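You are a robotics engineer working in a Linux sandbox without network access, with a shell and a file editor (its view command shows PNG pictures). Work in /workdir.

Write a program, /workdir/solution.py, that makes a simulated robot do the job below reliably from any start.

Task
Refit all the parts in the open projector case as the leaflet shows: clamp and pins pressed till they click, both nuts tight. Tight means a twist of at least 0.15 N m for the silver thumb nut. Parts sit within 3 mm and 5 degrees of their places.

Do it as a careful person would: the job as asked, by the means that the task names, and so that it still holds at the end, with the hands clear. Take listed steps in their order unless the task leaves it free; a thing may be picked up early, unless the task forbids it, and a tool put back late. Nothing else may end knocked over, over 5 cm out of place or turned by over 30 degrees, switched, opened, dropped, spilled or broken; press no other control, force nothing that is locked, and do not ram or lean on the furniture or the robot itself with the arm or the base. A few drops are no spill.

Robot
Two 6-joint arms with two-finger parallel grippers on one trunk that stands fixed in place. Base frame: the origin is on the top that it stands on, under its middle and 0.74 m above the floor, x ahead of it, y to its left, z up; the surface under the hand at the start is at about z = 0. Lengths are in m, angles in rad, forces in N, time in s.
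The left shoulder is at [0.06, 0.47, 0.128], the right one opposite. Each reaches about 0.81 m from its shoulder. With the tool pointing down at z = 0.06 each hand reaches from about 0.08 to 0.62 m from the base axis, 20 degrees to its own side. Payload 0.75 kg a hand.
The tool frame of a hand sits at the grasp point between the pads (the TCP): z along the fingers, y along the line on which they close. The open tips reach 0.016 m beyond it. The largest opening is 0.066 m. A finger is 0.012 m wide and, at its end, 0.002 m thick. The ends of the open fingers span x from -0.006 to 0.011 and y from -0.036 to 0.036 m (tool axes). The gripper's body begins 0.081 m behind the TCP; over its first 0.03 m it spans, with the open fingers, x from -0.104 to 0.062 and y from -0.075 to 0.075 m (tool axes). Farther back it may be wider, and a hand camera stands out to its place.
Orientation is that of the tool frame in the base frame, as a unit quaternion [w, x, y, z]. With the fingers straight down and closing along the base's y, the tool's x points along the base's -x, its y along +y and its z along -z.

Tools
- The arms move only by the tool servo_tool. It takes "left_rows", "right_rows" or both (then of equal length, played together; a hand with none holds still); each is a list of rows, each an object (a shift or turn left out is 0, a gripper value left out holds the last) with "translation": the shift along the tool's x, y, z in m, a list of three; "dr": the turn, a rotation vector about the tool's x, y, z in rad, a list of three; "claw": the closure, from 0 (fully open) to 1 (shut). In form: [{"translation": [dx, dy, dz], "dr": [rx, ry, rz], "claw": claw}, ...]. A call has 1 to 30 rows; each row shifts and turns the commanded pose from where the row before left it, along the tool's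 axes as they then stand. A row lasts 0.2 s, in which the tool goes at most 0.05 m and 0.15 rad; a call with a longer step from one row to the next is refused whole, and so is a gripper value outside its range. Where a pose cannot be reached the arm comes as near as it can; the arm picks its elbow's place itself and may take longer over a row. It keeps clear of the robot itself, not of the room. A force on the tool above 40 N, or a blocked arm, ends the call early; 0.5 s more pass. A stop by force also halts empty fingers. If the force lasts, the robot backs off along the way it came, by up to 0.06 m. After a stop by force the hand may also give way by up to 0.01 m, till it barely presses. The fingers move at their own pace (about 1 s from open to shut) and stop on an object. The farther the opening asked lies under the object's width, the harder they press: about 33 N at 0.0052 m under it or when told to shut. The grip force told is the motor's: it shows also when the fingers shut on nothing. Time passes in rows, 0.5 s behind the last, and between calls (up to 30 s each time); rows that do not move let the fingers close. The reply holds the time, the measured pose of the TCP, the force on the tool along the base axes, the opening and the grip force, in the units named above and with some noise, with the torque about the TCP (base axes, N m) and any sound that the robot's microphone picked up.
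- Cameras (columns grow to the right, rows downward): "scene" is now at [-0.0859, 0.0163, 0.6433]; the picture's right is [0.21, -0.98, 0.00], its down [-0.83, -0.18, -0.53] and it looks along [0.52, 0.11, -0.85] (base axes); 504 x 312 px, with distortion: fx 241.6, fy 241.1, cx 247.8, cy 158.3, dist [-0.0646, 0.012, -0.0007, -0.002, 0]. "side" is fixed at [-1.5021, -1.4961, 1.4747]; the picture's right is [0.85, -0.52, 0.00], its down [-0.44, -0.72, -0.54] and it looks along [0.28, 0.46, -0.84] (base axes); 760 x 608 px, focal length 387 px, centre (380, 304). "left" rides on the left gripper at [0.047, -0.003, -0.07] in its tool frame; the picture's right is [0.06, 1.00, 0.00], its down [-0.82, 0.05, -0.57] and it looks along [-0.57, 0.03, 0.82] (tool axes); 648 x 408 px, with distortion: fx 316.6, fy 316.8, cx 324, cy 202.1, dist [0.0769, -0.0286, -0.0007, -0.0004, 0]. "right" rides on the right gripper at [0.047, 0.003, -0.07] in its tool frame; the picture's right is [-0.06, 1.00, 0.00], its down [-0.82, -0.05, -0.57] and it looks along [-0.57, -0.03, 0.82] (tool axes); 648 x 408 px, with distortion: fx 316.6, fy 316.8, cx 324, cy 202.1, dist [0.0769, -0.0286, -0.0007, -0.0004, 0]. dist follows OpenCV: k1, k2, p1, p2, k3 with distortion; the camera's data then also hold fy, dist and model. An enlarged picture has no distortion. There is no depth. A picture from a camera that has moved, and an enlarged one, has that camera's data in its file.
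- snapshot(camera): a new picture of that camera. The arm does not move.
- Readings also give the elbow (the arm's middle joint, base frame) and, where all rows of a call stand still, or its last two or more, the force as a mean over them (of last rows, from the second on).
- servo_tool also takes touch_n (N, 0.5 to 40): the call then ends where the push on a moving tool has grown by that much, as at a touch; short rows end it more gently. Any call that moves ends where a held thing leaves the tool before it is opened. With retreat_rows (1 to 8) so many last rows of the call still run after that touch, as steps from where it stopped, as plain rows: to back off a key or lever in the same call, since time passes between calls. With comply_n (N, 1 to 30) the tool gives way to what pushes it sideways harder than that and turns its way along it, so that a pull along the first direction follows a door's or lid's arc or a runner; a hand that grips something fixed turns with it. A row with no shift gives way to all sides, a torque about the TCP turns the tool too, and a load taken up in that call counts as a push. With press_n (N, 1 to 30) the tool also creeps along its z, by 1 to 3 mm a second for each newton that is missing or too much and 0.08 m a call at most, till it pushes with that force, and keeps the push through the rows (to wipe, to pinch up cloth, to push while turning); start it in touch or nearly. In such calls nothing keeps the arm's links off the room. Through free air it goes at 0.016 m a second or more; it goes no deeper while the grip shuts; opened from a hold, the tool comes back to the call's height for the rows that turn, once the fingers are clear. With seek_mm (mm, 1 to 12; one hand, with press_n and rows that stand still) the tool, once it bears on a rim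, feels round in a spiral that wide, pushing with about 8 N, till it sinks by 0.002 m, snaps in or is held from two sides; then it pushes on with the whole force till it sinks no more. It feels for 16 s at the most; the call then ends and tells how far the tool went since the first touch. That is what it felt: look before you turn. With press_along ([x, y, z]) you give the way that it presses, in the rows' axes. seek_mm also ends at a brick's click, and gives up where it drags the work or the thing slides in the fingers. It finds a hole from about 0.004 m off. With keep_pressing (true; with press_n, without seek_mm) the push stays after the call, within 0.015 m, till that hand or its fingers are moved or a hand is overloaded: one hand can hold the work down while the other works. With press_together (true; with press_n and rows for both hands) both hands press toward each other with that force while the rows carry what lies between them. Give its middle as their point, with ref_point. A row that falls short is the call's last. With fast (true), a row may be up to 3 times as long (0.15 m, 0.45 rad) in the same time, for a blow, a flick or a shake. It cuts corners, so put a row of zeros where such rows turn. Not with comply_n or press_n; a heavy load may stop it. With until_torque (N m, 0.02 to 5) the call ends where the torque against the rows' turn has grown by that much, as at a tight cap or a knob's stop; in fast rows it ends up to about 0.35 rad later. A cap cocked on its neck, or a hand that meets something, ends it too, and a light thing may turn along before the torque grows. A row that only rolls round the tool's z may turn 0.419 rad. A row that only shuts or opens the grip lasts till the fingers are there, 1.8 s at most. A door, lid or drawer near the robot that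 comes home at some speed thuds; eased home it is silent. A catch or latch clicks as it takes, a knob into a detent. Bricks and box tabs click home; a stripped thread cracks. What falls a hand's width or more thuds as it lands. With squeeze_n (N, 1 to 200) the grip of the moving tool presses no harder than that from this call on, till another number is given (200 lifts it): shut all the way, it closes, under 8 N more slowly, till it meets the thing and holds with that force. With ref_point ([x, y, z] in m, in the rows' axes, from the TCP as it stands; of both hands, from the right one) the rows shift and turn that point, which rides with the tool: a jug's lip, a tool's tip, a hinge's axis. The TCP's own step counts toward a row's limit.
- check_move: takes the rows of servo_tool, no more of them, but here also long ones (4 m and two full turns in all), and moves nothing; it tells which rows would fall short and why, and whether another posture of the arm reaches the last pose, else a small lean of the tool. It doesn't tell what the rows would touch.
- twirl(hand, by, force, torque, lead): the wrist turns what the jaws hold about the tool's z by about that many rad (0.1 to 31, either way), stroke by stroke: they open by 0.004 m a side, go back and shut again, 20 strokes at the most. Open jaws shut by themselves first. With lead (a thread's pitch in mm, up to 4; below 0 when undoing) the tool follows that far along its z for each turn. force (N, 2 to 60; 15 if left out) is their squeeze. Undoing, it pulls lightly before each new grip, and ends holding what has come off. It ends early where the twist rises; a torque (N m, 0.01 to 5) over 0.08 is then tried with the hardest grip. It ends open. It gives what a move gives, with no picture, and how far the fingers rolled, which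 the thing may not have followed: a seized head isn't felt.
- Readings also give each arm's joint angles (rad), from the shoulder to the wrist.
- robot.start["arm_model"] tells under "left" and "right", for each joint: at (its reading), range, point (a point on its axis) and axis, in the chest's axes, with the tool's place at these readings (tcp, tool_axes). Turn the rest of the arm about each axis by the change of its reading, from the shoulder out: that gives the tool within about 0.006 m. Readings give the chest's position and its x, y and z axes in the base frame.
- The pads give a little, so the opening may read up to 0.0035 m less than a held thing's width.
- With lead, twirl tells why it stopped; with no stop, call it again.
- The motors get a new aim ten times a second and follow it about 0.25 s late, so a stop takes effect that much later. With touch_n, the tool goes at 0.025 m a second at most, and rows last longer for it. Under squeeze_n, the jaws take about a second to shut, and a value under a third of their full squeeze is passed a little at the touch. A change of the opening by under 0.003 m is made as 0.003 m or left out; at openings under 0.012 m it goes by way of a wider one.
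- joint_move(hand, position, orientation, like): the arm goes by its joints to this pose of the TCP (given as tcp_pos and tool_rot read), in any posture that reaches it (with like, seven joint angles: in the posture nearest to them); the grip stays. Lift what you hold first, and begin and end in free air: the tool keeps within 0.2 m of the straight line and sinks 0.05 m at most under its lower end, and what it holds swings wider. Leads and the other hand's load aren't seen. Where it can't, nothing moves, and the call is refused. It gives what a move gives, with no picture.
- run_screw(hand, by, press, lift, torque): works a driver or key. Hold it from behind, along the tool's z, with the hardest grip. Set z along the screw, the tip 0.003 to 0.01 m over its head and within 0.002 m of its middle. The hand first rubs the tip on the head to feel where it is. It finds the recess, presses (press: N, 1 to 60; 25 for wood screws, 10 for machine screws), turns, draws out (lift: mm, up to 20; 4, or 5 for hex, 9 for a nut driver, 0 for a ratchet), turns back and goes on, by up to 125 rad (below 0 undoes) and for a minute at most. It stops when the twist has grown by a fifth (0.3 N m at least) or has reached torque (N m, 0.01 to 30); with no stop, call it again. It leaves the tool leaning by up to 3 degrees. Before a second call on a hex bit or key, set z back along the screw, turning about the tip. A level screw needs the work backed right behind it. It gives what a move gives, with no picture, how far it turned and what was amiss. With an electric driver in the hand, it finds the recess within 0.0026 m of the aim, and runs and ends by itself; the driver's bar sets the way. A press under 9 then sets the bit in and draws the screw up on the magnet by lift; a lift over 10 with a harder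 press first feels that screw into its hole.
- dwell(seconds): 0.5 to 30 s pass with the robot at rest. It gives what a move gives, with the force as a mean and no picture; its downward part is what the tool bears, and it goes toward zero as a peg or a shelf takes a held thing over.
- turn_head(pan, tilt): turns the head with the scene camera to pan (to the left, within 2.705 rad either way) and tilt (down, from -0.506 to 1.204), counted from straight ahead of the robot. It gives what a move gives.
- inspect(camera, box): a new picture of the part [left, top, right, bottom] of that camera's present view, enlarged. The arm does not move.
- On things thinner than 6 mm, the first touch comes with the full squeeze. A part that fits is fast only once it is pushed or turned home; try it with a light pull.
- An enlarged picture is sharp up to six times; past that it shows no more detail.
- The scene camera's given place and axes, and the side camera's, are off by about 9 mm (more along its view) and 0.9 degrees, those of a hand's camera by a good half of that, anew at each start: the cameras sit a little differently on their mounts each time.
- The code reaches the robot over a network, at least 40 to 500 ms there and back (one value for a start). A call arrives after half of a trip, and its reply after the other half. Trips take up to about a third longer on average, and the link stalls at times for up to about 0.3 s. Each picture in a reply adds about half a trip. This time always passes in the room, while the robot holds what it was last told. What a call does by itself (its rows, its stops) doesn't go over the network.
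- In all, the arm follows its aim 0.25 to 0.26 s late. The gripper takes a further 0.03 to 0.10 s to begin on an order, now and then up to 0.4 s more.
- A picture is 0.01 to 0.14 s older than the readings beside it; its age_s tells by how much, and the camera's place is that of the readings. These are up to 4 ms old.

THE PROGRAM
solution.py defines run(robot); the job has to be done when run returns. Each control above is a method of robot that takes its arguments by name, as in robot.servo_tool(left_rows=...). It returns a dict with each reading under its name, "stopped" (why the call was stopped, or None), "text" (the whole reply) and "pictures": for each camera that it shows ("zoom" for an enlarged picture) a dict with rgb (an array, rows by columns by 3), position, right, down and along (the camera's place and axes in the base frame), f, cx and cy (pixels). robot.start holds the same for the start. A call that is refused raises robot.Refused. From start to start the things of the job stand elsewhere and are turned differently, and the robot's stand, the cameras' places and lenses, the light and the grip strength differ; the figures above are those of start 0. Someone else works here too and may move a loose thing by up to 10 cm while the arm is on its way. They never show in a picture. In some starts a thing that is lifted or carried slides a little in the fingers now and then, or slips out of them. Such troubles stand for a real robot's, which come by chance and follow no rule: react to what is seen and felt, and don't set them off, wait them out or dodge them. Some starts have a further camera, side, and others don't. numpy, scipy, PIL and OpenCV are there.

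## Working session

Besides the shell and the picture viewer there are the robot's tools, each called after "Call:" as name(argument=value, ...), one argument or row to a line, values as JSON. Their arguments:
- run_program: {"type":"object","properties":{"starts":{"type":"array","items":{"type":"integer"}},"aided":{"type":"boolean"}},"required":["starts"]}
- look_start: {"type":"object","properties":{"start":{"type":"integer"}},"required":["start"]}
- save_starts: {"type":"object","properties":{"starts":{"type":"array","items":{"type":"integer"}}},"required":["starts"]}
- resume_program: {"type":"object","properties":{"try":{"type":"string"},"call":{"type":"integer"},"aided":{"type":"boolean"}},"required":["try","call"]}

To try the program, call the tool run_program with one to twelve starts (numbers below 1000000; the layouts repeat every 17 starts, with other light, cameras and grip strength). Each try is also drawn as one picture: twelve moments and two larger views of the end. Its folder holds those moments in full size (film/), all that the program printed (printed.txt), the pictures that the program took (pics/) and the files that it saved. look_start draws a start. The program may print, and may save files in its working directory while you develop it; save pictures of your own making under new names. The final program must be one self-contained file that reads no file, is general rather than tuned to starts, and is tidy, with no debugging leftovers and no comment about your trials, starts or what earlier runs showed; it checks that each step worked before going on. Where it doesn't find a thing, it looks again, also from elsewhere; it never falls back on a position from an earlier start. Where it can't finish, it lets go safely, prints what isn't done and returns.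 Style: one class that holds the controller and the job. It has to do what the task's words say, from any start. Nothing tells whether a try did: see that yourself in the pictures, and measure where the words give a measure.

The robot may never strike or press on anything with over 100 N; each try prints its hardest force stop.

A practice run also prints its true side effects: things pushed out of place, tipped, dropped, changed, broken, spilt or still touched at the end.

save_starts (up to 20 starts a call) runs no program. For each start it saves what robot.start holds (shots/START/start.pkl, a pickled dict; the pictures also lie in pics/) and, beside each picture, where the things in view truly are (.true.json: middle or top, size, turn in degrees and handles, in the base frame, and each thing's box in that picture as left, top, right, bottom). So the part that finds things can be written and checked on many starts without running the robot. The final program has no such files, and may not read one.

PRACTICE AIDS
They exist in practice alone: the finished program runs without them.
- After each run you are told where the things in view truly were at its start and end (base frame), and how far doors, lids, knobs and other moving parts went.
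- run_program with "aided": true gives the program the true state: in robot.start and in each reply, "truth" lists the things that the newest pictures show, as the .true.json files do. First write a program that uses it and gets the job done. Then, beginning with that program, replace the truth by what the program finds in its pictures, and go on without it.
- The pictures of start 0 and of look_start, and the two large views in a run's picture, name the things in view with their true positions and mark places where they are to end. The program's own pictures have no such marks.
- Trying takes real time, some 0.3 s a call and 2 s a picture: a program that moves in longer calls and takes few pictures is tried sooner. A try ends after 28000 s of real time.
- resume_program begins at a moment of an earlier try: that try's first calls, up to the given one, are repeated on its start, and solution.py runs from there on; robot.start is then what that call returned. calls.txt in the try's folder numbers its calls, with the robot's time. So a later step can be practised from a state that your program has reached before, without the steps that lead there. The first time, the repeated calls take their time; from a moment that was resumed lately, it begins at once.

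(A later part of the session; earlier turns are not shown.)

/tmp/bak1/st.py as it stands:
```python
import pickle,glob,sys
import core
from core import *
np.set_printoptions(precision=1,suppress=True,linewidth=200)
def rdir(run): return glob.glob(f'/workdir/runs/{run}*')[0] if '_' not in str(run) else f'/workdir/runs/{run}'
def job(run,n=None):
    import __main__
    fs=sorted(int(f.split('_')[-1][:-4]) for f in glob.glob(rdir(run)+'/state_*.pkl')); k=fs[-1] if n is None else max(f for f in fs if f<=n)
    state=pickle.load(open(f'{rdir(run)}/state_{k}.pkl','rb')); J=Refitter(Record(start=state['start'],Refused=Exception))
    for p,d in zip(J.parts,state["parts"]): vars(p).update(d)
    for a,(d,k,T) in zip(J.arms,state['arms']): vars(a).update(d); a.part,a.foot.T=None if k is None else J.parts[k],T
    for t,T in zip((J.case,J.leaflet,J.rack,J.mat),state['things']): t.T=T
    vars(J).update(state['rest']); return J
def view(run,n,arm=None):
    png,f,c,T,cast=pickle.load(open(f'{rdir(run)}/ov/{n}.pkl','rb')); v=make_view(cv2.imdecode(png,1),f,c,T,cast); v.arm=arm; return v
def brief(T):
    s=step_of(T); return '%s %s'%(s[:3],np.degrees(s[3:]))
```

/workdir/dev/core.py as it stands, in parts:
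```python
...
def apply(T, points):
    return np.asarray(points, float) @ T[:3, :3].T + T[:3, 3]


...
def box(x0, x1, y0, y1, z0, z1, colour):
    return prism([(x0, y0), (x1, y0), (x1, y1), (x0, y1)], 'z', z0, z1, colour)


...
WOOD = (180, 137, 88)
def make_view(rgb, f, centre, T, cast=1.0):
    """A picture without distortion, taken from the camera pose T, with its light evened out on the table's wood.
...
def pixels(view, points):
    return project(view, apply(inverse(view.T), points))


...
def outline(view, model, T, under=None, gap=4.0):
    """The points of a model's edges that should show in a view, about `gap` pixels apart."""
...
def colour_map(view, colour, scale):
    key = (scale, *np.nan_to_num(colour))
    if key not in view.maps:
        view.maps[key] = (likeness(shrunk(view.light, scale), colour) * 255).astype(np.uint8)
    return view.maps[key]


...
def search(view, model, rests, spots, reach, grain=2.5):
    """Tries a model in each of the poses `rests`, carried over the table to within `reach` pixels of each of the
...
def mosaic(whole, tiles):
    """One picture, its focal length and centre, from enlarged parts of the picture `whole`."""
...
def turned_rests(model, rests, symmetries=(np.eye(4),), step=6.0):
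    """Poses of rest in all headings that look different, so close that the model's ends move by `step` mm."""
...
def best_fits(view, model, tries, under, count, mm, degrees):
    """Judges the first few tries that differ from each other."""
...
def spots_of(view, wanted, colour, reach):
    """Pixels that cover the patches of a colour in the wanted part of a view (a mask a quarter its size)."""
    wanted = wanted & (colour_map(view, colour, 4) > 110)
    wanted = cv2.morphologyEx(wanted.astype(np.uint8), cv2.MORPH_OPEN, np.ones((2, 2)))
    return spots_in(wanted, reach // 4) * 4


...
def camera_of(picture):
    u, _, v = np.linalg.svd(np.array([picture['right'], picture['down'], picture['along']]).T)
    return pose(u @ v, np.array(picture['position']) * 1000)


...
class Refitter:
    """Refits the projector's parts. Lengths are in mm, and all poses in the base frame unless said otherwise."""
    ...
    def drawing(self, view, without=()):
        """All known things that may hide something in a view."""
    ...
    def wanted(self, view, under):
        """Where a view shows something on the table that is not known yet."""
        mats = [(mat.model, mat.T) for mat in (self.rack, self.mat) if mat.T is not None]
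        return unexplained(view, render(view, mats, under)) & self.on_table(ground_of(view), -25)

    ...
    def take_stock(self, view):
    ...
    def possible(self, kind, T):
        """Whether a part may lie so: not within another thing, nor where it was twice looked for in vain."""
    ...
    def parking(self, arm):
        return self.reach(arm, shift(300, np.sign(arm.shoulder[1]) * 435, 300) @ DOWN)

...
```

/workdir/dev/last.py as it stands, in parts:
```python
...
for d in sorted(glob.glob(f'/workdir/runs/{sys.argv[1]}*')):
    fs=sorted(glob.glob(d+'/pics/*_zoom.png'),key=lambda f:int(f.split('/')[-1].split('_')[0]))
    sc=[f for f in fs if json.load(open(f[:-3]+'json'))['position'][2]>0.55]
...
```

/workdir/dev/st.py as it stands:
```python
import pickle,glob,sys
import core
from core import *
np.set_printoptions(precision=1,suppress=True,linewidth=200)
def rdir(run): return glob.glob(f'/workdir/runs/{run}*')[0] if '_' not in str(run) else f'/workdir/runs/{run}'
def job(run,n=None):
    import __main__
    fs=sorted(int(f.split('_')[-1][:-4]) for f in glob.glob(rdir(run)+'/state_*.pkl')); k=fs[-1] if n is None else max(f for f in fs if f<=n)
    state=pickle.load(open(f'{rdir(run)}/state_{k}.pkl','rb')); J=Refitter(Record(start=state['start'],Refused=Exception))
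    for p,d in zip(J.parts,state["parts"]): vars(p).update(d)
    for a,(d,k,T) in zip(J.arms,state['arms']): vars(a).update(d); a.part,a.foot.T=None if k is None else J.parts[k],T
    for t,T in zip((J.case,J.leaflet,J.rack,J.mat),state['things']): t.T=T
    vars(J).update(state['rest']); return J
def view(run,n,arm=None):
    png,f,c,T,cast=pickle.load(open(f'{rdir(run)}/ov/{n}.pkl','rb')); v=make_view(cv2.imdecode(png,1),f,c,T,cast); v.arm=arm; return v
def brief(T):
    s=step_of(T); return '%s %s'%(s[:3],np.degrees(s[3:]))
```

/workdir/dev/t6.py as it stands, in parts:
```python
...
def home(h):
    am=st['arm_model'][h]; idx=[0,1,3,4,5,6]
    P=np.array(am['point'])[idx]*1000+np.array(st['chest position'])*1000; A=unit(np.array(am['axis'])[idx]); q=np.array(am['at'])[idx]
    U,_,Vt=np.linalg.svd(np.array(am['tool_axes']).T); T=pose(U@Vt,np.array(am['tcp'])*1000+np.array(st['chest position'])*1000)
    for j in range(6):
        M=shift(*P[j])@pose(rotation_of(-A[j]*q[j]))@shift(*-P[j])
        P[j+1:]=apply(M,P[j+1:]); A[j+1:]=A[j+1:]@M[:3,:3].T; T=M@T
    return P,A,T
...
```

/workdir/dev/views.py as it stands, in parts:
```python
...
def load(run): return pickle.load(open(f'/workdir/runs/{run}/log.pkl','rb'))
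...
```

```bash
cd /workdir/dev; sed -n 167,523p core.py
```

```text
# ---------------------------------------------------------------- pictures and models in them

WOOD = (180, 137, 88)


def make_view(rgb, f, centre, T, cast=1.0):
    """A picture without distortion, taken from the camera pose T, with its light evened out on the table's wood.
    Where it shows too little wood, the camera's colour cast is taken as given."""
    sample = rgb[::4, ::4].reshape(-1, 3) * cast + 1.0
    warmth, redness = np.log(sample[:, 0] / sample[:, 2]), np.log(sample[:, 0] / sample[:, 1])
    wood = (np.abs(warmth - 0.76) < 0.22) & (np.abs(redness - 0.39 * warmth) < 0.09) & (sample[:, 0] > 60)
    gain = cast * np.full(3, 165 / np.percentile(sample.mean(1), 90))
    if wood.mean() > 0.06:
        gain = WOOD / np.percentile(sample[wood], 60, axis=0)
        gain = cast * gain.mean() * np.clip(gain / gain.mean(), 0.88, 1.13)
    light = np.log(cv2.GaussianBlur(rgb.astype(np.float32), (0, 0), 0.8) * gain.astype(np.float32) + np.float32(20))
    return Record(rgb=rgb, light=light, f=f, centre=np.array(centre, float), T=T, size=np.array(rgb.shape[1::-1]),
                  cast=gain / gain.mean() if wood.mean() > 0.35 else cast, maps={}, arm=None, doubt=0.001)


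def likeness(light, colour):
    """How well pixels go with a colour in any likely shade (0 to 1). A mirror's colour is unknown: not a number."""
    if np.isnan(colour[0]):
        return 1 - 0.4 * likeness(light, WOOD)
    if colour == WOOD:
        red, green, blue = np.moveaxis(np.log(np.exp(light) - 18), -1, 0)
        off = ((red - blue - 0.76) / 0.2) ** 2 + ((red - green - 0.385 * (red - blue)) / 0.055) ** 2
        return 1 / (1 + (off + (np.maximum(4.3 - red, 0) / 0.2) ** 2) ** 3)
    tone = np.log(np.array(colour, np.float32) + 20)
    level, hue = light.mean(-1), tone - tone.mean()
    tint = light - level[..., None]
    depth = np.clip(tint @ hue / (hue @ hue + 1e-6), 0.62, 1.45)
    off = ((tint - depth[..., None] * hue) ** 2).sum(-1) / (0.11 ** 2 + 0.2 ** 2 * (hue @ hue))
    shade = np.maximum(np.abs(level - tone.mean() + 0.15) - 0.45, 0) / 0.2
    return 1 / (1 + 0.25 * (off + shade ** 2) ** 2)


def project(view, points):
    """Pixels of points given in the camera's frame."""
    return points[..., :2] / np.maximum(points[..., 2:], 1e-3) * view.f + view.centre


def pixels(view, points):
    return project(view, apply(inverse(view.T), points))


def rays(view, uv):
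    uv = (np.asarray(uv, float) - view.centre) / view.f
    return np.concatenate([uv, np.ones_like(uv[..., :1])], -1) @ view.T[:3, :3].T


def on_level(view, uv, z):
    """Where the lines of sight through pixels reach the height z."""
    ray = rays(view, uv)
    return view.T[:3, 3] + ray * (z - view.T[2, 3]) / np.minimum(ray[..., 2:], -1e-3)


def cut_near(polygon, near):
    out = []
    for a, b in zip(polygon, np.roll(polygon, -1, 0)):
        if a[2] >= near:
            out.append(a)
        if (a[2] >= near) != (b[2] >= near):
            out.append(a + (b - a) * (near - a[2]) / (b[2] - a[2]))
    return np.array(out)


def render(view, things, under=None):
    """Draws (model, pose) pairs, over an earlier drawing if given. Face 0 is the background."""
    width, height = view.size
    if under is None:
        face, nearness = np.zeros((height, width), np.int32), np.zeros((height, width), np.float32)
        normals, colours, owners = [np.array([[0, 0, 1.0]])], [np.full((1, 3), np.nan)], [[-1]]
    else:
        face, nearness = under.face.copy(), under.nearness.copy()
        normals, colours, owners = [under.normals], [under.colours], [np.full(len(under.normals), -1)]
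    xs = ((np.arange(width) - view.centre[0]) / view.f).astype(np.float32)
    ys = ((np.arange(height) - view.centre[1]) / view.f).astype(np.float32)[:, None]
    firsts = []
    for index, (model, T) in enumerate(things):
        first = sum(map(len, normals))
        firsts.append(first)
        normals.append(model.normals @ T[:3, :3].T)
        colours.append(model.colours)
        owners.append(np.full(len(model.faces), index))
        M = inverse(view.T) @ T
        corners, facing = apply(M, model.corners), model.normals @ M[:3, :3].T
        offset = (facing * apply(M, model.anchors)).sum(1)
        uv = project(view, corners)
        low, high = (op.reduceat(np.c_[uv, corners[:, 2]][model.flat], model.starts) for op in (np.minimum, np.maximum))
        cut = low[:, 2] < 8
        inside = (high[:, :2] >= 0).all(1) & (low[:, :2] < view.size).all(1)
        planes = (facing / np.minimum(offset, -1e-6)[:, None]).astype(np.float32)
        for k in np.flatnonzero((offset < -1e-3) & (high[:, 2] > 8) & (inside | cut)):
            outline = project(view, cut_near(corners[model.faces[k]], 8)) if cut[k] else uv[model.faces[k]]
            lo, hi = (outline.min(0), outline.max(0)) if cut[k] else (low[k], high[k])
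            x0, y0 = max(int(lo[0]), 0), max(int(lo[1]), 0)
            x1, y1 = min(int(hi[0]) + 2, width), min(int(hi[1]) + 2, height)
            if x1 <= x0 or y1 <= y0:
                continue
            mask = np.zeros((y1 - y0, x1 - x0), np.uint8)
            cv2.fillPoly(mask, [((outline - (x0, y0)) * 16).astype(np.int32)], 1, shift=4)
            a, b, c = planes[k]
            depth = np.minimum(a * xs[x0:x1] + (b * ys[y0:y1] + c), np.float32(1 / max(low[k, 2], 8)))
            win = (mask > 0) & (depth > nearness[y0:y1, x0:x1])
            nearness[y0:y1, x0:x1][win] = depth[win]
            face[y0:y1, x0:x1][win] = first + k
    normals, colours = np.concatenate(normals), np.concatenate(colours)
    return Record(face=face, nearness=nearness, normals=normals, colours=colours, firsts=firsts,
                  owner=np.concatenate(owners), tone=np.log(colours * (0.7 + 0.3 * normals[:, 2:]) + 20))


def window(view, model, T, under=None):
    """The part of a view, and of a drawing of it, that a model takes up."""
    uv = pixels(view, apply(T, model.corners))
    low = np.clip(uv.min(0) - 12, 0, view.size - 2).astype(int)
    high = np.clip(uv.max(0) + 12, low + 2, view.size).astype(int)
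    area = np.s_[low[1]:high[1], low[0]:high[0]]
    if under is not None:
        under = Record(**{**vars(under), 'face': under.face[area], 'nearness': under.nearness[area]})
    return Record(f=view.f, T=view.T, centre=view.centre - low, size=high - low, corner=low, area=area), under


def outline(view, model, T, under=None, gap=4.0):
    """The points of a model's edges that should show in a view, about `gap` pixels apart."""
    view, under = window(view, model, T, under)
    drawn = render(view, [(model, T)], under)
    M = inverse(view.T) @ T
    front = (model.normals * (apply(inverse(M), np.zeros(3)) - model.anchors)).sum(1) > 0
    a, b = front[model.sides].T
    index = np.flatnonzero(np.where(model.sharp, a | b, a != b))
    points = apply(M, model.points[index])
    uv = project(view, points)
    keep = (points[:, 2] > 10) & (uv > 4).all(1) & (uv < view.size - 5).all(1)
    index, points, uv = index[keep], points[keep], uv[keep]
    along = (project(view, points + 0.01 * model.tangents[index] @ M[:3, :3].T) - uv) * 100
    across = unit(along)[:, ::-1] * (1, -1)
    faces, depths = [], []
    for side in (-1.6, 1.6):
        u, v = np.round(uv + side * across).astype(int).T
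        faces.append(drawn.face[v, u])
        depths.append(1 / np.maximum(drawn.nearness[v, u], 1e-5) - points[:, 2])
    slack = 0.6 + 5 * points[:, 2] / view.f
    own = [(face[:, None] == model.sides[index] + drawn.firsts[0]).any(1) for face in faces]
    close = [(np.abs(depth) < 4 * slack) & (drawn.owner[face] == 0) for face, depth in zip(faces, depths)]
    clear = [depth > -slack for depth in depths]
    seen = np.any([(own[k] | (close[k] & ~model.sharp[index])) & (own[1 - k] | clear[1 - k]) for k in (0, 1)], axis=0)
    contrast = drawn.tone[faces[1]] - drawn.tone[faces[0]]
    differs = ((drawn.normals[faces[0]] * drawn.normals[faces[1]]).sum(1) < 0.95) \
        | ~(np.abs(contrast).max(1) < 0.1) | (np.abs(depths[0] - depths[1]) > 2 * slack)
    keep = np.flatnonzero(seen & differs & (np.linalg.norm(along, axis=1) > 0.2 * view.f / points[:, 2]))
    cell = np.c_[uv[keep] // gap, np.round(across[keep] * np.sign(across[keep] @ (1, 0.3))[:, None] * 1.5)]
    keep = keep[np.unique(cell @ (1e7, 1e3, 10, 1), return_index=True)[1]]
    return Record(index=index[keep], points=model.points[index[keep]], uv=uv[keep] + view.corner,
                  across=across[keep], contrast=np.nan_to_num(contrast[keep]), drawn=drawn, window=view)


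def slopes(view, T, points, across):
    """How many pixels edge points move across their edges for a small step of the model."""
    M = inverse(view.T) @ T
    p = apply(M, points)
    pull = np.c_[across, -(across * p[:, :2]).sum(1) / p[:, 2]] * (view.f / p[:, 2:]) @ M[:3, :3]
    return np.c_[pull, np.cross(points, pull)]


def edges_near(view, line, reach, most=5):
    """The strongest steps of brightness across each edge point: their offsets and strengths (0 to 1)."""
    offsets = np.arange(-reach - 2, reach + 3, dtype=np.float32)
    centre = line.uv[:, None] + offsets[:, None] * line.across[:, None]
    along = (line.across[:, ::-1] * (1, -1))[:, None]
    profile = sum(cv2.remap(view.light, (centre + t * along).astype(np.float32), None, cv2.INTER_LINEAR,
                            borderMode=cv2.BORDER_REPLICATE) for t in (-1.5, 0, 1.5)) / 3
    slope = (profile[:, 2:] - profile[:, :-2]) / 2
    size = np.sqrt((slope ** 2).mean(2))
    left, mid, right = size[:, :-2], size[:, 1:-1], size[:, 2:]
    place = offsets[2:-2] + 0.5 * (right - left) / np.maximum(2 * mid - left - right, 1e-6)
    agree = (unit(slope[:, 1:-1]) * unit(line.contrast)[:, None]).sum(2)
    sure = np.clip(np.linalg.norm(line.contrast, axis=1) / 0.4, 0, 1)[:, None]
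    strength = mid ** 2 / (mid ** 2 + 0.022 ** 2) * (1 - 0.42 * sure * (1 - agree)) * ((mid >= left) & (mid > right))
    best = np.argsort(-strength * (1 - 0.3 * np.abs(offsets[2:-2]) / reach), 1)[:, :most]
    strength = np.take_along_axis(strength, best, 1)
    return np.take_along_axis(place, best, 1) * (strength > 0), strength


def settle_edges(J, places, strengths, noise, prior, drift, widths):
    """The step that lays edge points on the steps found near them, by annealed soft matching."""
    step, information = np.zeros(J.shape[1]), prior
    for width in widths:
        error = places - (J @ step)[:, None]
        match = strengths * np.exp(-0.5 * (error / width) ** 2)
        match /= (match.sum(1, keepdims=True) + 0.25) * (4 * width ** 2 + noise[:, None])
        information = J.T @ (J * match.sum(1, keepdims=True)) + prior
        step += np.linalg.solve(information, J.T @ (match * error).sum(1) - prior @ (drift + step))
    return step, information


def fit(views, model, T, covariance, reaches=(8, 4), unders=None, expected=None, gap=4.0, rough=0.0):
    """Refines a model's pose on the edges in views. The pose is expected at `expected` (else T), with the given
    covariance in the model's frame. Each edge of the model may be off by `rough` mm, and each view by its doubt."""
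    expected, offsets = T if expected is None else expected, np.zeros(2 * len(views))
    prior = np.diag(np.r_[np.zeros(6), np.repeat([view.doubt for view in views], 2) ** -2.0])
    prior[:6, :6] = np.linalg.inv(covariance)
    for reach in reaches:
        rows = []
        for k, (view, under) in enumerate(zip(views, unders or [None] * len(views))):
            line = outline(view, model, T, under, gap)
            if len(line.uv):
                scale = view.f / apply(inverse(view.T) @ T, line.points)[:, 2]
                aside = np.kron(np.eye(len(views))[k], line.across * scale[:, None])
                line.uv = line.uv + scale[:, None] * offsets[2 * k:2 * k + 2]
                edge = model.edge_of[line.index]
                rows.append((np.c_[slopes(view, T, line.points, line.across), aside], *edges_near(view, line, reach),
                             np.maximum(np.bincount(edge)[edge] / 2, 3) * (rough * scale) ** 2))
        if not rows:
            return Record(T=T, covariance=covariance, score=0.0, count=0)
        J, places, strengths, noise = map(np.concatenate, zip(*rows))
        drift, widths = np.r_[step_of(inverse(expected) @ T), offsets], np.geomspace(reach / 2.2, 0.7, 14)
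        step, information = settle_edges(J, places, strengths, noise, prior, drift, widths)
        T, offsets = T @ nudge(step[:6]), offsets + step[6:]
    slack = 0.9 + 0.15 * np.sqrt(noise)[:, None] * bool(rough)
    hit = (strengths * np.exp(-0.5 * ((places - (J @ step)[:, None]) / slack) ** 2)).max(1)
    return Record(T=T, covariance=np.linalg.inv(information)[:6, :6], score=hit.mean(), count=len(hit))


def colour_match(view, model, T, under=None):
    """How well a model's colours go with a view, and the share of the model that is not hidden there."""
    part, under = window(view, model, T, under)
    drawn = render(part, [(model, T)], under)
    seen = drawn.owner[drawn.face] == 0
    if seen.sum() < 20:
        return 0.0, 0.0
    every = 1 + seen.sum() // 3000
    light, kinds = view.light[part.area][seen][::every], model.kinds[drawn.face[seen][::every] - drawn.firsts[0]]
    match = sum(likeness(light[kinds == k], model.palette[k]).sum() for k in np.unique(kinds)) / len(kinds)
    hull = cv2.convexHull(pixels(view, apply(T, model.corners)).astype(np.float32))
    frame = (np.array([(0, 0), (1, 0), (1, 1), (0, 1)]) * view.size).astype(np.float32)
    framed = cv2.intersectConvexConvex(hull, frame)[0] / max(cv2.contourArea(hull), 1)
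    return float(match), framed * seen.sum() / np.count_nonzero(render(part, [(model, T)]).face)


# ---------------------------------------------------------------- finding things

def shrunk(picture, scale):
    return cv2.blur(picture, (scale | 1, scale | 1))[::scale, ::scale]


def edge_maps(view, scale):
    """For 8 directions, how clearly the picture has such an edge at each of its `scale` times larger pixels."""
    if 'edges' not in view.maps:
        gx, gy = (cv2.Sobel(view.light, cv2.CV_32F, *d, scale=1 / 8) for d in ((1, 0), (0, 1)))
        best = (gx ** 2 + gy ** 2).argmax(2)[..., None]
        gx, gy = (np.take_along_axis(g, best, 2)[..., 0] for g in (gx, gy))
        size = gx ** 2 + gy ** 2
        size, direction = size / (size + 0.035 ** 2), np.arctan2(gy, gx)
        view.maps['edges'] = [(size * np.cos(direction - np.float32(k * np.pi / 8)) ** 10 * 255).astype(np.uint8)
                              for k in range(8)]
    if scale not in view.maps:
        wide = np.ones((scale | 1, scale | 1))
        view.maps[scale] = [cv2.GaussianBlur(cv2.dilate(m, wide)[::scale, ::scale], (0, 0), 0.8)
                            for m in view.maps['edges']]
    return view.maps[scale]


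def colour_map(view, colour, scale):
    key = (scale, *np.nan_to_num(colour))
    if key not in view.maps:
        view.maps[key] = (likeness(shrunk(view.light, scale), colour) * 255).astype(np.uint8)
    return view.maps[key]


def template(model, direction):
    """Points on a model's edges and faces that show from about this direction in its frame."""
    key = tuple(np.round(unit(direction) * 4.5))
    if key not in model.templates:
        along = -unit(key)
        right = unit(np.cross(along, (0.31, 0.53, 0.79)))
        T = pose(np.c_[right, np.cross(along, right), along], model.middle - 8 * model.radius * along)
        half = int(70 + 0.8 * min(model.radius, 200))
        view = Record(f=7.5 * half, centre=np.array([half + 10.0] * 2), size=np.array([2 * half + 20] * 2), T=T)
        line = outline(view, model, np.eye(4), gap=5)
        edge = line.index[np.linspace(0, len(line.index) - 1, min(len(line.index), half)).astype(int)]
        v, u = np.nonzero(cv2.erode((line.drawn.face > 0).astype(np.uint8), np.ones((3, 3))))
        v, u = (a[(np.arange(48) * len(a) / 48).astype(int)] for a in (v, u))
        inner = T[:3, 3] + rays(line.window, np.c_[u, v]) / line.drawn.nearness[v, u][:, None]
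        model.templates[key] = Record(points=np.r_[model.points[edge], inner], tangents=model.tangents[edge],
                                      kinds=model.kinds[line.drawn.face[v, u] - 1])
    return model.templates[key]


def search(view, model, rests, spots, reach, grain=2.5):
    """Tries a model in each of the poses `rests`, carried over the table to within `reach` pixels of each of the
    pixels `spots`. Gives the best (score, pose) of each try, the best first. `grain` is the step in mm."""
    if not len(spots):
        return []
    far = np.median(apply(inverse(view.T), on_level(view, spots, 0))[:, 2])
    scale = int(np.clip(round(grain * view.f / far), 2, 10))
    r = int(np.ceil(reach / scale))
    maps = np.array(edge_maps(view, scale) + [colour_map(view, c, scale) for c in model.palette])
    maps = np.pad(maps, ((0, 0), (2 * r + 1, 2 * r + 1), (2 * r + 1, 2 * r + 1)), constant_values=40)
    patches = np.lib.stride_tricks.sliding_window_view(maps, (2 * r + 1, 2 * r + 1), (1, 2))
    last, back, found = np.array(patches.shape[:0:-1][2:]) - 1, inverse(view.T), []
    for rest in rests:
        middle = apply(rest, model.middle)
        for spot, place in zip(spots, on_level(view, spots, middle[2])):
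            M = back @ shift(*(place - middle)) @ rest
            shape = template(model, -M[:3, :3].T @ M[:3, 3] - model.middle)
            points, n = apply(M, shape.points), len(shape.tangents)
            along = shape.tangents @ M[:3, :3].T
            along = along[:, :2] - points[:n, :2] * (along[:, 2:] / points[:n, 2:])
            layers = np.r_[np.round(np.arctan2(along[:, 0], -along[:, 1]) * 8 / np.pi).astype(int) % 8, shape.kinds + 8]
            u, v = np.clip(np.round(project(view, points) / scale).astype(int) + r + 1, 0, last).T
            answers = patches[layers, v, u]
            score = answers[:n].sum(0, np.uint16).astype(np.float32) * answers[n:].sum(0, np.uint16)
            j, i = divmod(int(score.argmax()), 2 * r + 1)
            found.append((score[j, i] / (n * len(shape.kinds) * 255 ** 2), spot + (np.array([i, j]) - r) * scale, rest))
    found.sort(key=lambda f: -f[0])
    return [(score, shift(*(on_level(view, uv, apply(rest, model.middle)[2]) - apply(rest, model.middle))) @ rest)
            for score, uv, rest in found[:300]]


def search_eye(views, models, steps):
    """Of many small steps of a camera, the ones that lay each model best on the edges in its view."""
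    score = 0
    for view, model in zip(views, models):
        line, maps = outline(view, model, np.eye(4), gap=8), np.array(edge_maps(view, 4))
        layers = np.round(np.arctan2(line.across[:, 1], line.across[:, 0]) * 8 / np.pi).astype(int) % 8
        uv = np.round(project(view, apply(inverse(view.T), line.points) - steps[:, None]) / 4).astype(int)
        u, v = np.moveaxis(np.clip(uv, 0, np.array(maps.shape[:0:-1]) - 1), -1, 0)
        score = score + maps[layers, v, u].mean(1)
    return steps[np.argsort(-score)]


def spots_in(mask, reach):
    """Pixels, twice `reach` apart, that cover a mask."""
    near = cv2.dilate(mask, np.ones((2 * reach + 1, 2 * reach + 1)))[reach::2 * reach, reach::2 * reach]
    return np.argwhere(near)[:, ::-1] * 2.0 * reach + reach


def mosaic(whole, tiles):
    """One picture, its focal length and centre, from enlarged parts of the picture `whole`."""
    def mapping(picture, f, centre):
        k = f / picture['f']
        return np.c_[np.eye(2) * k, centre - k * (np.array([picture['cx'], picture['cy']]) - 0.5)]

    k = np.median([tile['f'] for tile in tiles]) / whole['f']
    f, centre = k * whole['f'], k * np.array([whole['cx'], whole['cy']]) - 0.5
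    size = tuple(int(k * n) for n in whole['rgb'].shape[1::-1])
    rgb = cv2.warpAffine(whole['rgb'], mapping(whole, f, centre), size, borderMode=cv2.BORDER_REPLICATE)
    for tile in tiles:
        M = mapping(tile, f, centre)
        inside = cv2.warpAffine(np.ones(tile['rgb'].shape[:2], np.uint8), M, size, flags=cv2.INTER_NEAREST) > 0
        if inside.any():
            sharp = cv2.warpAffine(tile['rgb'], M, size, flags=cv2.INTER_CUBIC, borderMode=cv2.BORDER_REPLICATE)[inside]
            rgb[inside] = np.clip(sharp * (rgb[inside].mean(0) / (sharp.mean(0) + 1e-3)), 0, 255)
    return rgb, f, centre
```

Call:
save_starts(
  starts=[2016],
)

```text
shots/2016: start.pkl, pics/000_scene.true.json, pics/000_right.true.json, pics/000_left.true.json, pics/000_side.true.json
```

```bash
cd /workdir/dev; sed -n 1088,1191p core.py; ls ../runs/036_start2016/pics | grep png | sort -n | head -30 | tr '\n' ' '; cat ../runs/036_start2016/pics/*5_zoom.json | head -30 | tr -d '\n ' | cut -c1-600; grep -n "def power_shape" -A12 core.py
```

```text
# ---------------------------------------------------------------- the controller and the job

DOWN = np.diag([-1.0, 1, -1, 1])
OPEN, HOVER = 66.0, 55.0
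FRICTION = np.radians([0.19, 0.76, 0.36, 0.17, 0.1, 0.1])
SAG = np.radians([0, 0.65, 0.3, 0, 0, 0])
STIFFNESS = np.array([77, 260, 227, 72, 85, 10])
NO_POINTS = np.zeros((0, 3))


class Trouble(Exception):
    """A step did not work. The job looks again and goes on from what it then finds."""


class Overload(Trouble):
    """An arm was stopped by the force on its tool."""


def camera_of(picture):
    u, _, v = np.linalg.svd(np.array([picture['right'], picture['down'], picture['along']]).T)
    return pose(u @ v, np.array(picture['position']) * 1000)


def tool_of(reading, hand):
    rotation = Rotation.from_quat(np.roll(reading[f'{hand}_tool_rot'], -1)).as_matrix()
    return pose(rotation, np.array(reading[f'{hand}_tcp_pos']) * 1000)


def thing_of(shape, T=None, spacing=5.0):
    model = build(shape)
    return Thing(model=model, cloud=cloud_of(model, spacing), solid=solid_of(shape), T=T)


def levelled(T, height):
    return shift(*T[:2, 3], height) @ turn('z', np.degrees(np.arctan2(T[1, 0], T[0, 0])))


def within(points, corners, margin):
    """The points that lie near the upright box around some corners."""
    low, high = corners.min(0) - margin, corners.max(0) + margin
    for axis in (2, 1, 0):
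        points = points[(points[:, axis] > low[axis]) & (points[:, axis] < high[axis])]
    return points


def paced(length, pace):
    """How far along a way each row ends: starting gently, at most `pace` a row, and ending more gently still."""
    ends, step = [length], min(2.0, pace / 3)
    while ends[-1] - step > 0.3 * step:
        ends.append(ends[-1] - step)
        step = min(pace, step + max(1.5, 0.45 * step), 6 + 0.5 * ends[-1])
    return np.array(ends[::-1])


class Refitter:
    """Refits the projector's parts. Lengths are in mm, and all poses in the base frame unless said otherwise."""

    def __init__(self, robot):
        self.robot, self.random = robot, np.random.default_rng(1)
        self.parts = catalogue()
        self.case, self.leaflet = thing_of(case_shape()), thing_of(leaflet_shape(), spacing=12)
        self.rack, self.mat = thing_of(rack_shape()), thing_of(mat_shape())
        self.finger, self.palm = thing_of(finger_shape(), spacing=3), thing_of(palm_shape(), spacing=10)
        self.palm.box = np.array(list(itertools.product((-104, 64), (-75, 75), (-225, 17))))
        self.other_finger = build(mirrored(finger_shape(), 'y')[len(finger_shape()):])
        self.arms = [self.new_arm(hand) for hand in ('left', 'right')]
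        self.fixtures = [thing_of(pole_shape(), np.eye(4), 12)] + [arm.foot for arm in self.arms]
        self.trunk = thing_of(rod(50, 0, 165, DARK, sides=12), spacing=10).cloud
        self.walls, self.strange, self.phantoms, self.heard = [], NO_POINTS, [], ''
        self.scene, self.casts = None, dict.fromkeys(('scene', 'left', 'right'), 1.0)
        self.note(robot.start)

    def new_arm(self, hand):
        start = self.robot.start
        arm = Thing(**vars(arm_of(start['arm_model'][hand], np.array(start['chest position']))))
        arm.hand, arm.command = hand, tool_of(start, hand)
        arm.mount = inverse(arm.command) @ camera_of(start['pictures'][hand])
        arm.errors, arm.covariance, arm.sightings = np.zeros(len(ERRORS)), np.diag(ERRORS ** 2), []
        arm.limbs = [thing_of(shape, spacing=14) for shape in link_shapes(arm)]
        arm.foot = thing_of(foot_shape(), shift(*arm.shoulder[:2], 0), 8)
        arm.sag, arm.friction, arm.sense = SAG.copy(), FRICTION.copy(), np.zeros(6)
        arm.part, arm.hold, arm.mishaps, arm.reversals = None, None, 0, np.zeros(6)
        return arm

    def other(self, arm):
        return self.arms[arm is self.arms[0]]

    def call(self, control, **arguments):
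        reply = getattr(self.robot, control)(**arguments)
        self.heard += str(reply.get('heard', ''))
        if 'time_s' in reply:
            self.note(reply)
        return reply

    def note(self, reading):
        for arm in self.arms:
            arm.angles = [float(value) for value in reading[f'{arm.hand}_joint angles']]
            angles = np.array(arm.angles)[arm.used]
            finer = joints_for(arm, tool_of(reading, arm.hand), angles)
            arm.q = angles if finer is None or np.abs(finer - angles).max() > 0.02 else finer
            arm.gap = reading[f'{arm.hand}_finger_gap'] * 1000
            if arm.part:
                arm.part.T = tool_at(arm, arm.q) @ arm.hold

000_left.png 000_right.png 000_scene.png 000_side.png 007_zoom.png 008_zoom.png 009_zoom.png 010_zoom.png 011_zoom.png 012_zoom.png 013_zoom.png 014_zoom.png 015_zoom.png 016_zoom.png 017_zoom.png 018_zoom.png 019_zoom.png 020_zoom.png 021_zoom.png 022_zoom.png 023_zoom.png 029_zoom.png 031_zoom.png 033_zoom.png 038_zoom.png 042_zoom.png 046_zoom.png 050_zoom.png 054_zoom.png 057_zoom.png {"position":[-0.0814,0.016,0.648],"right":[0.1991,-0.98,0.0],"down":[-0.7961,-0.1617,-0.5832],"along":[0.5715,0.1161,-0.8123],"f":1003.9,"cx":-476.5,"cy":313.5,"age_s":0.026}{"position":[-0.0814,0.016,0.648],"right":[0.1991,-0.98,0.0],"down":[-0.7961,-0.1617,-0.5832],"along":[0.5715,0.1161,-0.8123],"f":1005.9,"cx":947.4,"cy":-278.0,"age_s":0.017}{"position":[-0.0814,0.016,0.648],"right":[0.1991,-0.98,0.0],"down":[-0.7961,-0.1617,-0.5832],"along":[0.5715,0.1161,-0.8123],"f":1099.9,"cx":487.0,"cy":321.5,"age_s":0.013}{"position":[-0.0814,0.016,0.648],"right":[0.1991,-0.98,0.0],"down":[-0.7961,-0
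764:def power_shape():
765-    brown = (115, 70, 43)
766-    shape = box(-2, 2, -29, 29, 17, 52, brown) + box(-4, 4, -29, 29, 0, 17, brown)
767-    for centre in ((-17, 23), (-7, 23), (-12, 34)):
768-        shape += rod(4, 2, 11, (52, 50, 76), centre, 'x', 16)
769-    return shape + box(-11, -2, 6, 22, 20, 34, (220, 180, 30))
770-
771-
772-def speaker_shape():
773-    shape = rod(18, 0, 21.4, (54, 48, 42), sides=48) + rod(14.4, 21.4, 22.6, (54, 48, 42), sides=48)
774-    return shape + lathe([(6, 22.6), (5, 23.2), (3, 23.8), (0.5, 24)], (150, 140, 130))
775-
776-
```

```bash
cd /workdir/dev; export OMP_NUM_THREADS=1 OPENBLAS_NUM_THREADS=1; cat > replay.py <<'E'
# replays the first survey of a run from its pictures
from st import *
import json,time
def pic(d,n):
    p=json.load(open(f'{d}/pics/{n:03d}_zoom.json')); p['rgb']=cv2.imread(f'{d}/pics/{n:03d}_zoom.png')[:,:,::-1].copy(); return p
def numbers(d): return sorted(int(f.split('/')[-1].split('_')[0]) for f in glob.glob(d+'/pics/*_zoom.png'))
def wholes(d):
    ns=numbers(d); S=set(ns); return [n for n in ns if n-1 not in S and all(n+k in S for k in range(17))]
def replay(run,start):
    d=rdir(run); st=pickle.load(open(f'/workdir/shots/{start}/start.pkl','rb'))
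    J=Refitter(Record(start=st,Refused=Exception))
    for arm in J.arms: arm.q=J.home(arm) if hasattr(J,'home') else arm.q
    return J,d
def whole(J,d,n):
    ps=[pic(d,n+k) for k in range(17)]
    v=make_view(*mosaic(ps[0],ps[1:]),camera_of(ps[0]) if J.scene is None else J.scene); J.casts['scene']=v.cast; return v
def show(J,v,name='a',box=None,extra=()):
    im=(255*(v.rgb/255.)**.7).astype(np.uint8)
    for m,T,c in [(p.kind.model,p.T,(0,255,0)) for p in J.parts if p.T is not None]+[(t.model,t.T,(255,0,255)) for t in J.fixtures]+list(extra):
        for u in outline(v,m,T,None,4).uv: x,y=np.round(u).astype(int); im[y:y+2,x:x+2]=c
    if box: im=cv2.resize(im[box[1]:box[3],box[0]:box[2]],None,fx=2,fy=2)
    cv2.imwrite(f'/workdir/v/{name}.png',im[:,:,::-1])
E
grep -n "def park" -A16 core.py; cat > t71.py <<'E'
from replay import *
J,d=replay('036_start2016',2016); print(wholes(d))
E
python t71.py
```

```text
1637:    def parking(self, arm):
1638-        return self.reach(arm, shift(300, np.sign(arm.shoulder[1]) * 435, 300) @ DOWN)
1639-
1640:    def park(self, arm):
1641-        if np.abs(arm.q - self.parking(arm)).max() > 0.15:
1642-            self.travel(arm, self.parking(arm))
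1643-
1644-    # ------------------------------------------------------------ getting to know the arms
1645-
1646-    def calibrate_arm(self, arm):
1647-        """Learns where a hand's camera sits, from its fingers, and the arm's errors, from views of the case."""
1648-        self.park(self.other(arm))
1649-        points, views = self.obstacles(arm=self.other(arm)), []
1650-        for _ in range(2500):
1651-            q = self.viewpoint(arm, apply(self.case.T, (*self.random.uniform(-90, 90, 2), 0)), (170, 480), 50)
1652-            if q is not None and len(views) < 60 and self.case_in_sight(arm, q) > 0.55 \
1653-                    and self.room(arm, q, OPEN, points, 55) >= 55:
1654-                views.append(q)
1655-        mounted = False
1656-        while views and not (mounted and len(arm.sightings) >= 11):
[7, 119, 718, 762, 803, 835, 887, 943, 992]
```

```bash
cd /workdir/dev; export OMP_NUM_THREADS=1 OPENBLAS_NUM_THREADS=1; cat > t71.py <<'E'
from replay import *
J,d=replay('036_start2016',2016)
for arm in J.arms: arm.q=J.parking(arm)
v=whole(J,d,7); print(v.size); t=time.time(); print(J.take_stock(v),time.time()-t)
for p in J.parts: print(p.name, None if p.T is None else (apply(p.T,p.kind.model.middle),'%.2f'%p.quality))
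show(J,v)
part=J.parts[11]; kind=part.kind; keep=part.T; part.T=None
under=J.drawing(v); wanted=J.wanted(v,under)
uv=pixels(v,np.array([[113.,339,10]])); print(uv)
sp=spots_of(v,wanted,kind.cue,24); print(len(sp),np.linalg.norm(sp-uv,axis=1).min())
tries=search(v,kind.model,turned_rests(kind.model,kind.rests,kind.symmetries),uv,24,kind.grain)
for f in best_fits(v,kind.model,tries,under,12,5,7): print('%.2f score %.2f share %.2f n %d'%(f.quality,f.score,f.share,f.count),apply(f.T,kind.model.middle),f.T[2,:3], J.possible(kind,f.T))
print('ranks'); tries=search(v,kind.model,turned_rests(kind.model,kind.rests[:1],kind.symmetries),sp,24,kind.grain)
for f in best_fits(v,kind.model,tries,under,12,5,7): print('%.2f score %.2f share %.2f n %d'%(f.quality,f.score,f.share,f.count),apply(f.T,kind.model.middle),f.T[2,:3])
m=cv2.resize(np.dstack([wanted*255,colour_map(v,kind.cue,4),colour_map(v,WOOD,4)]).astype(np.uint8),None,fx=2,fy=2,interpolation=0); cv2.imwrite('/workdir/v/b.png',m[:,:,::-1])
E
python t71.py
```

```text
[2012 1250]
True 37.635947704315186
funnel (array([533.8, 482.1,  24. ]), '0.63')
lamp block (array([541.2, 569.4,  25. ]), '0.60')
blue lens (array([247. , 513.8,  34. ]), '0.51')
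red glass (array([251. , 601.7,  34. ]), '0.57')
green panel (array([245.5, 470.6,  34. ]), '0.42')
yellow lens (array([249.7, 558.2,  34. ]), '0.53')
lens barrel (array([269.6, -18.9,  31.6]), '0.78')
mirror (array([335.4, 512.7,  31. ]), '0.75')
clamp (array([ 114. , -218.2,    7.8]), '0.76')
fan (array([492.8, 282.9,  22.3]), '0.53')
filter (array([337.7, 598. ,  33. ]), '0.63')
power board (array([113.3, 343.3,   6.4]), '0.81')
first speaker (array([ 505.1, -312.5,    7.9]), '0.74')
second speaker (array([527.,  13.,  12.]), '0.67')
main board (array([ 378.7, -261.3,    9. ]), '0.68')
first pin (array([ 91. , -42.2,   7. ]), '0.69')
second pin (array([ 226.3, -197. ,    7. ]), '0.64')
cover (array([ 457.7, -124. ,    9.2]), '0.73')
first nut (array([ 188.4, -162.2,    8. ]), '0.66')
second nut (array([ 355.1, -134.9,    8. ]), '0.66')
[[540.8 880.4]]
172 13.529003682239123
0.82 score 0.83 share 1.00 n 205 [113.1 343.1   6.8] [1.  0.2 0. ] True
0.80 score 0.82 share 1.00 n 202 [113.3 343.3   6.3] [1.  0.2 0. ] True
0.57 score 0.63 share 1.00 n 179 [113.9 344.    5.2] [-1.  -0.2  0. ] True
0.56 score 0.62 share 1.00 n 176 [113.3 343.2   6.8] [-1.  -0.2  0. ] True
0.26 score 0.30 share 1.00 n 190 [119.3 320.9  25.6] [-0.  -0.1  1. ] True
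0.24 score 0.30 share 1.00 n 221 [118.1 319.5  28.5] [0.  0.1 1. ] True
0.24 score 0.29 share 1.00 n 206 [104.5 313.6  26.7] [ 0. -0.  1.] True
0.21 score 0.24 share 1.00 n 244 [115.1 324.6  23.2] [-0.  0.  1.] True
0.20 score 0.22 share 0.96 n 179 [126.9 360.2  10.2] [-1.  -0.2 -0.1] True
0.19 score 0.25 share 1.00 n 210 [ 92.2 326.6  25.5] [-0.   0.1  1. ] True
0.19 score 0.23 share 1.00 n 219 [ 93.5 327.9  25. ] [0. 0. 1.] True
0.17 score 0.26 share 1.00 n 198 [ 91.5 334.   25.4] [ 0.  -0.1  1. ] True
ranks
0.81 score 0.83 share 1.00 n 206 [113.  342.9   7.1] [1.  0.2 0. ]
0.42 score 0.50 share 1.00 n 222 [111.7 339.9  12.4] [ 1.  -0.2  0.1]
0.36 score 0.55 share 0.30 n 64 [255.6 633.3  11. ] [ 0.9 -0.1  0.4]
0.35 score 0.41 share 1.00 n 200 [105.8 340.3  16.5] [ 1.  -0.   0.2]
0.33 score 0.39 share 1.00 n 231 [ 98.8 338.9  11.9] [0.9 0.2 0.4]
0.28 score 0.33 share 1.00 n 193 [120.8 347.7   6. ] [ 0.9 -0.2  0.4]
0.24 score 0.31 share 0.90 n 219 [ 89.  351.2  12.3] [0.9 0.1 0.4]
0.22 score 0.33 share 1.00 n 269 [ 292.5 -525.7   14.5] [0.9 0.  0.3]
0.21 score 0.31 share 1.00 n 248 [ 330.  -527.1   13.2] [0.9 0.  0.4]
0.19 score 0.28 share 1.00 n 255 [ 280.7 -526.    13.9] [0.9 0.  0.4]
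0.19 score 0.36 share 0.41 n 58 [299.6 624.6  10.4] [0.9 0.1 0.4]
0.18 score 0.39 share 0.22 n 73 [265.  634.4  12.4] [ 1.  -0.   0.3]
```

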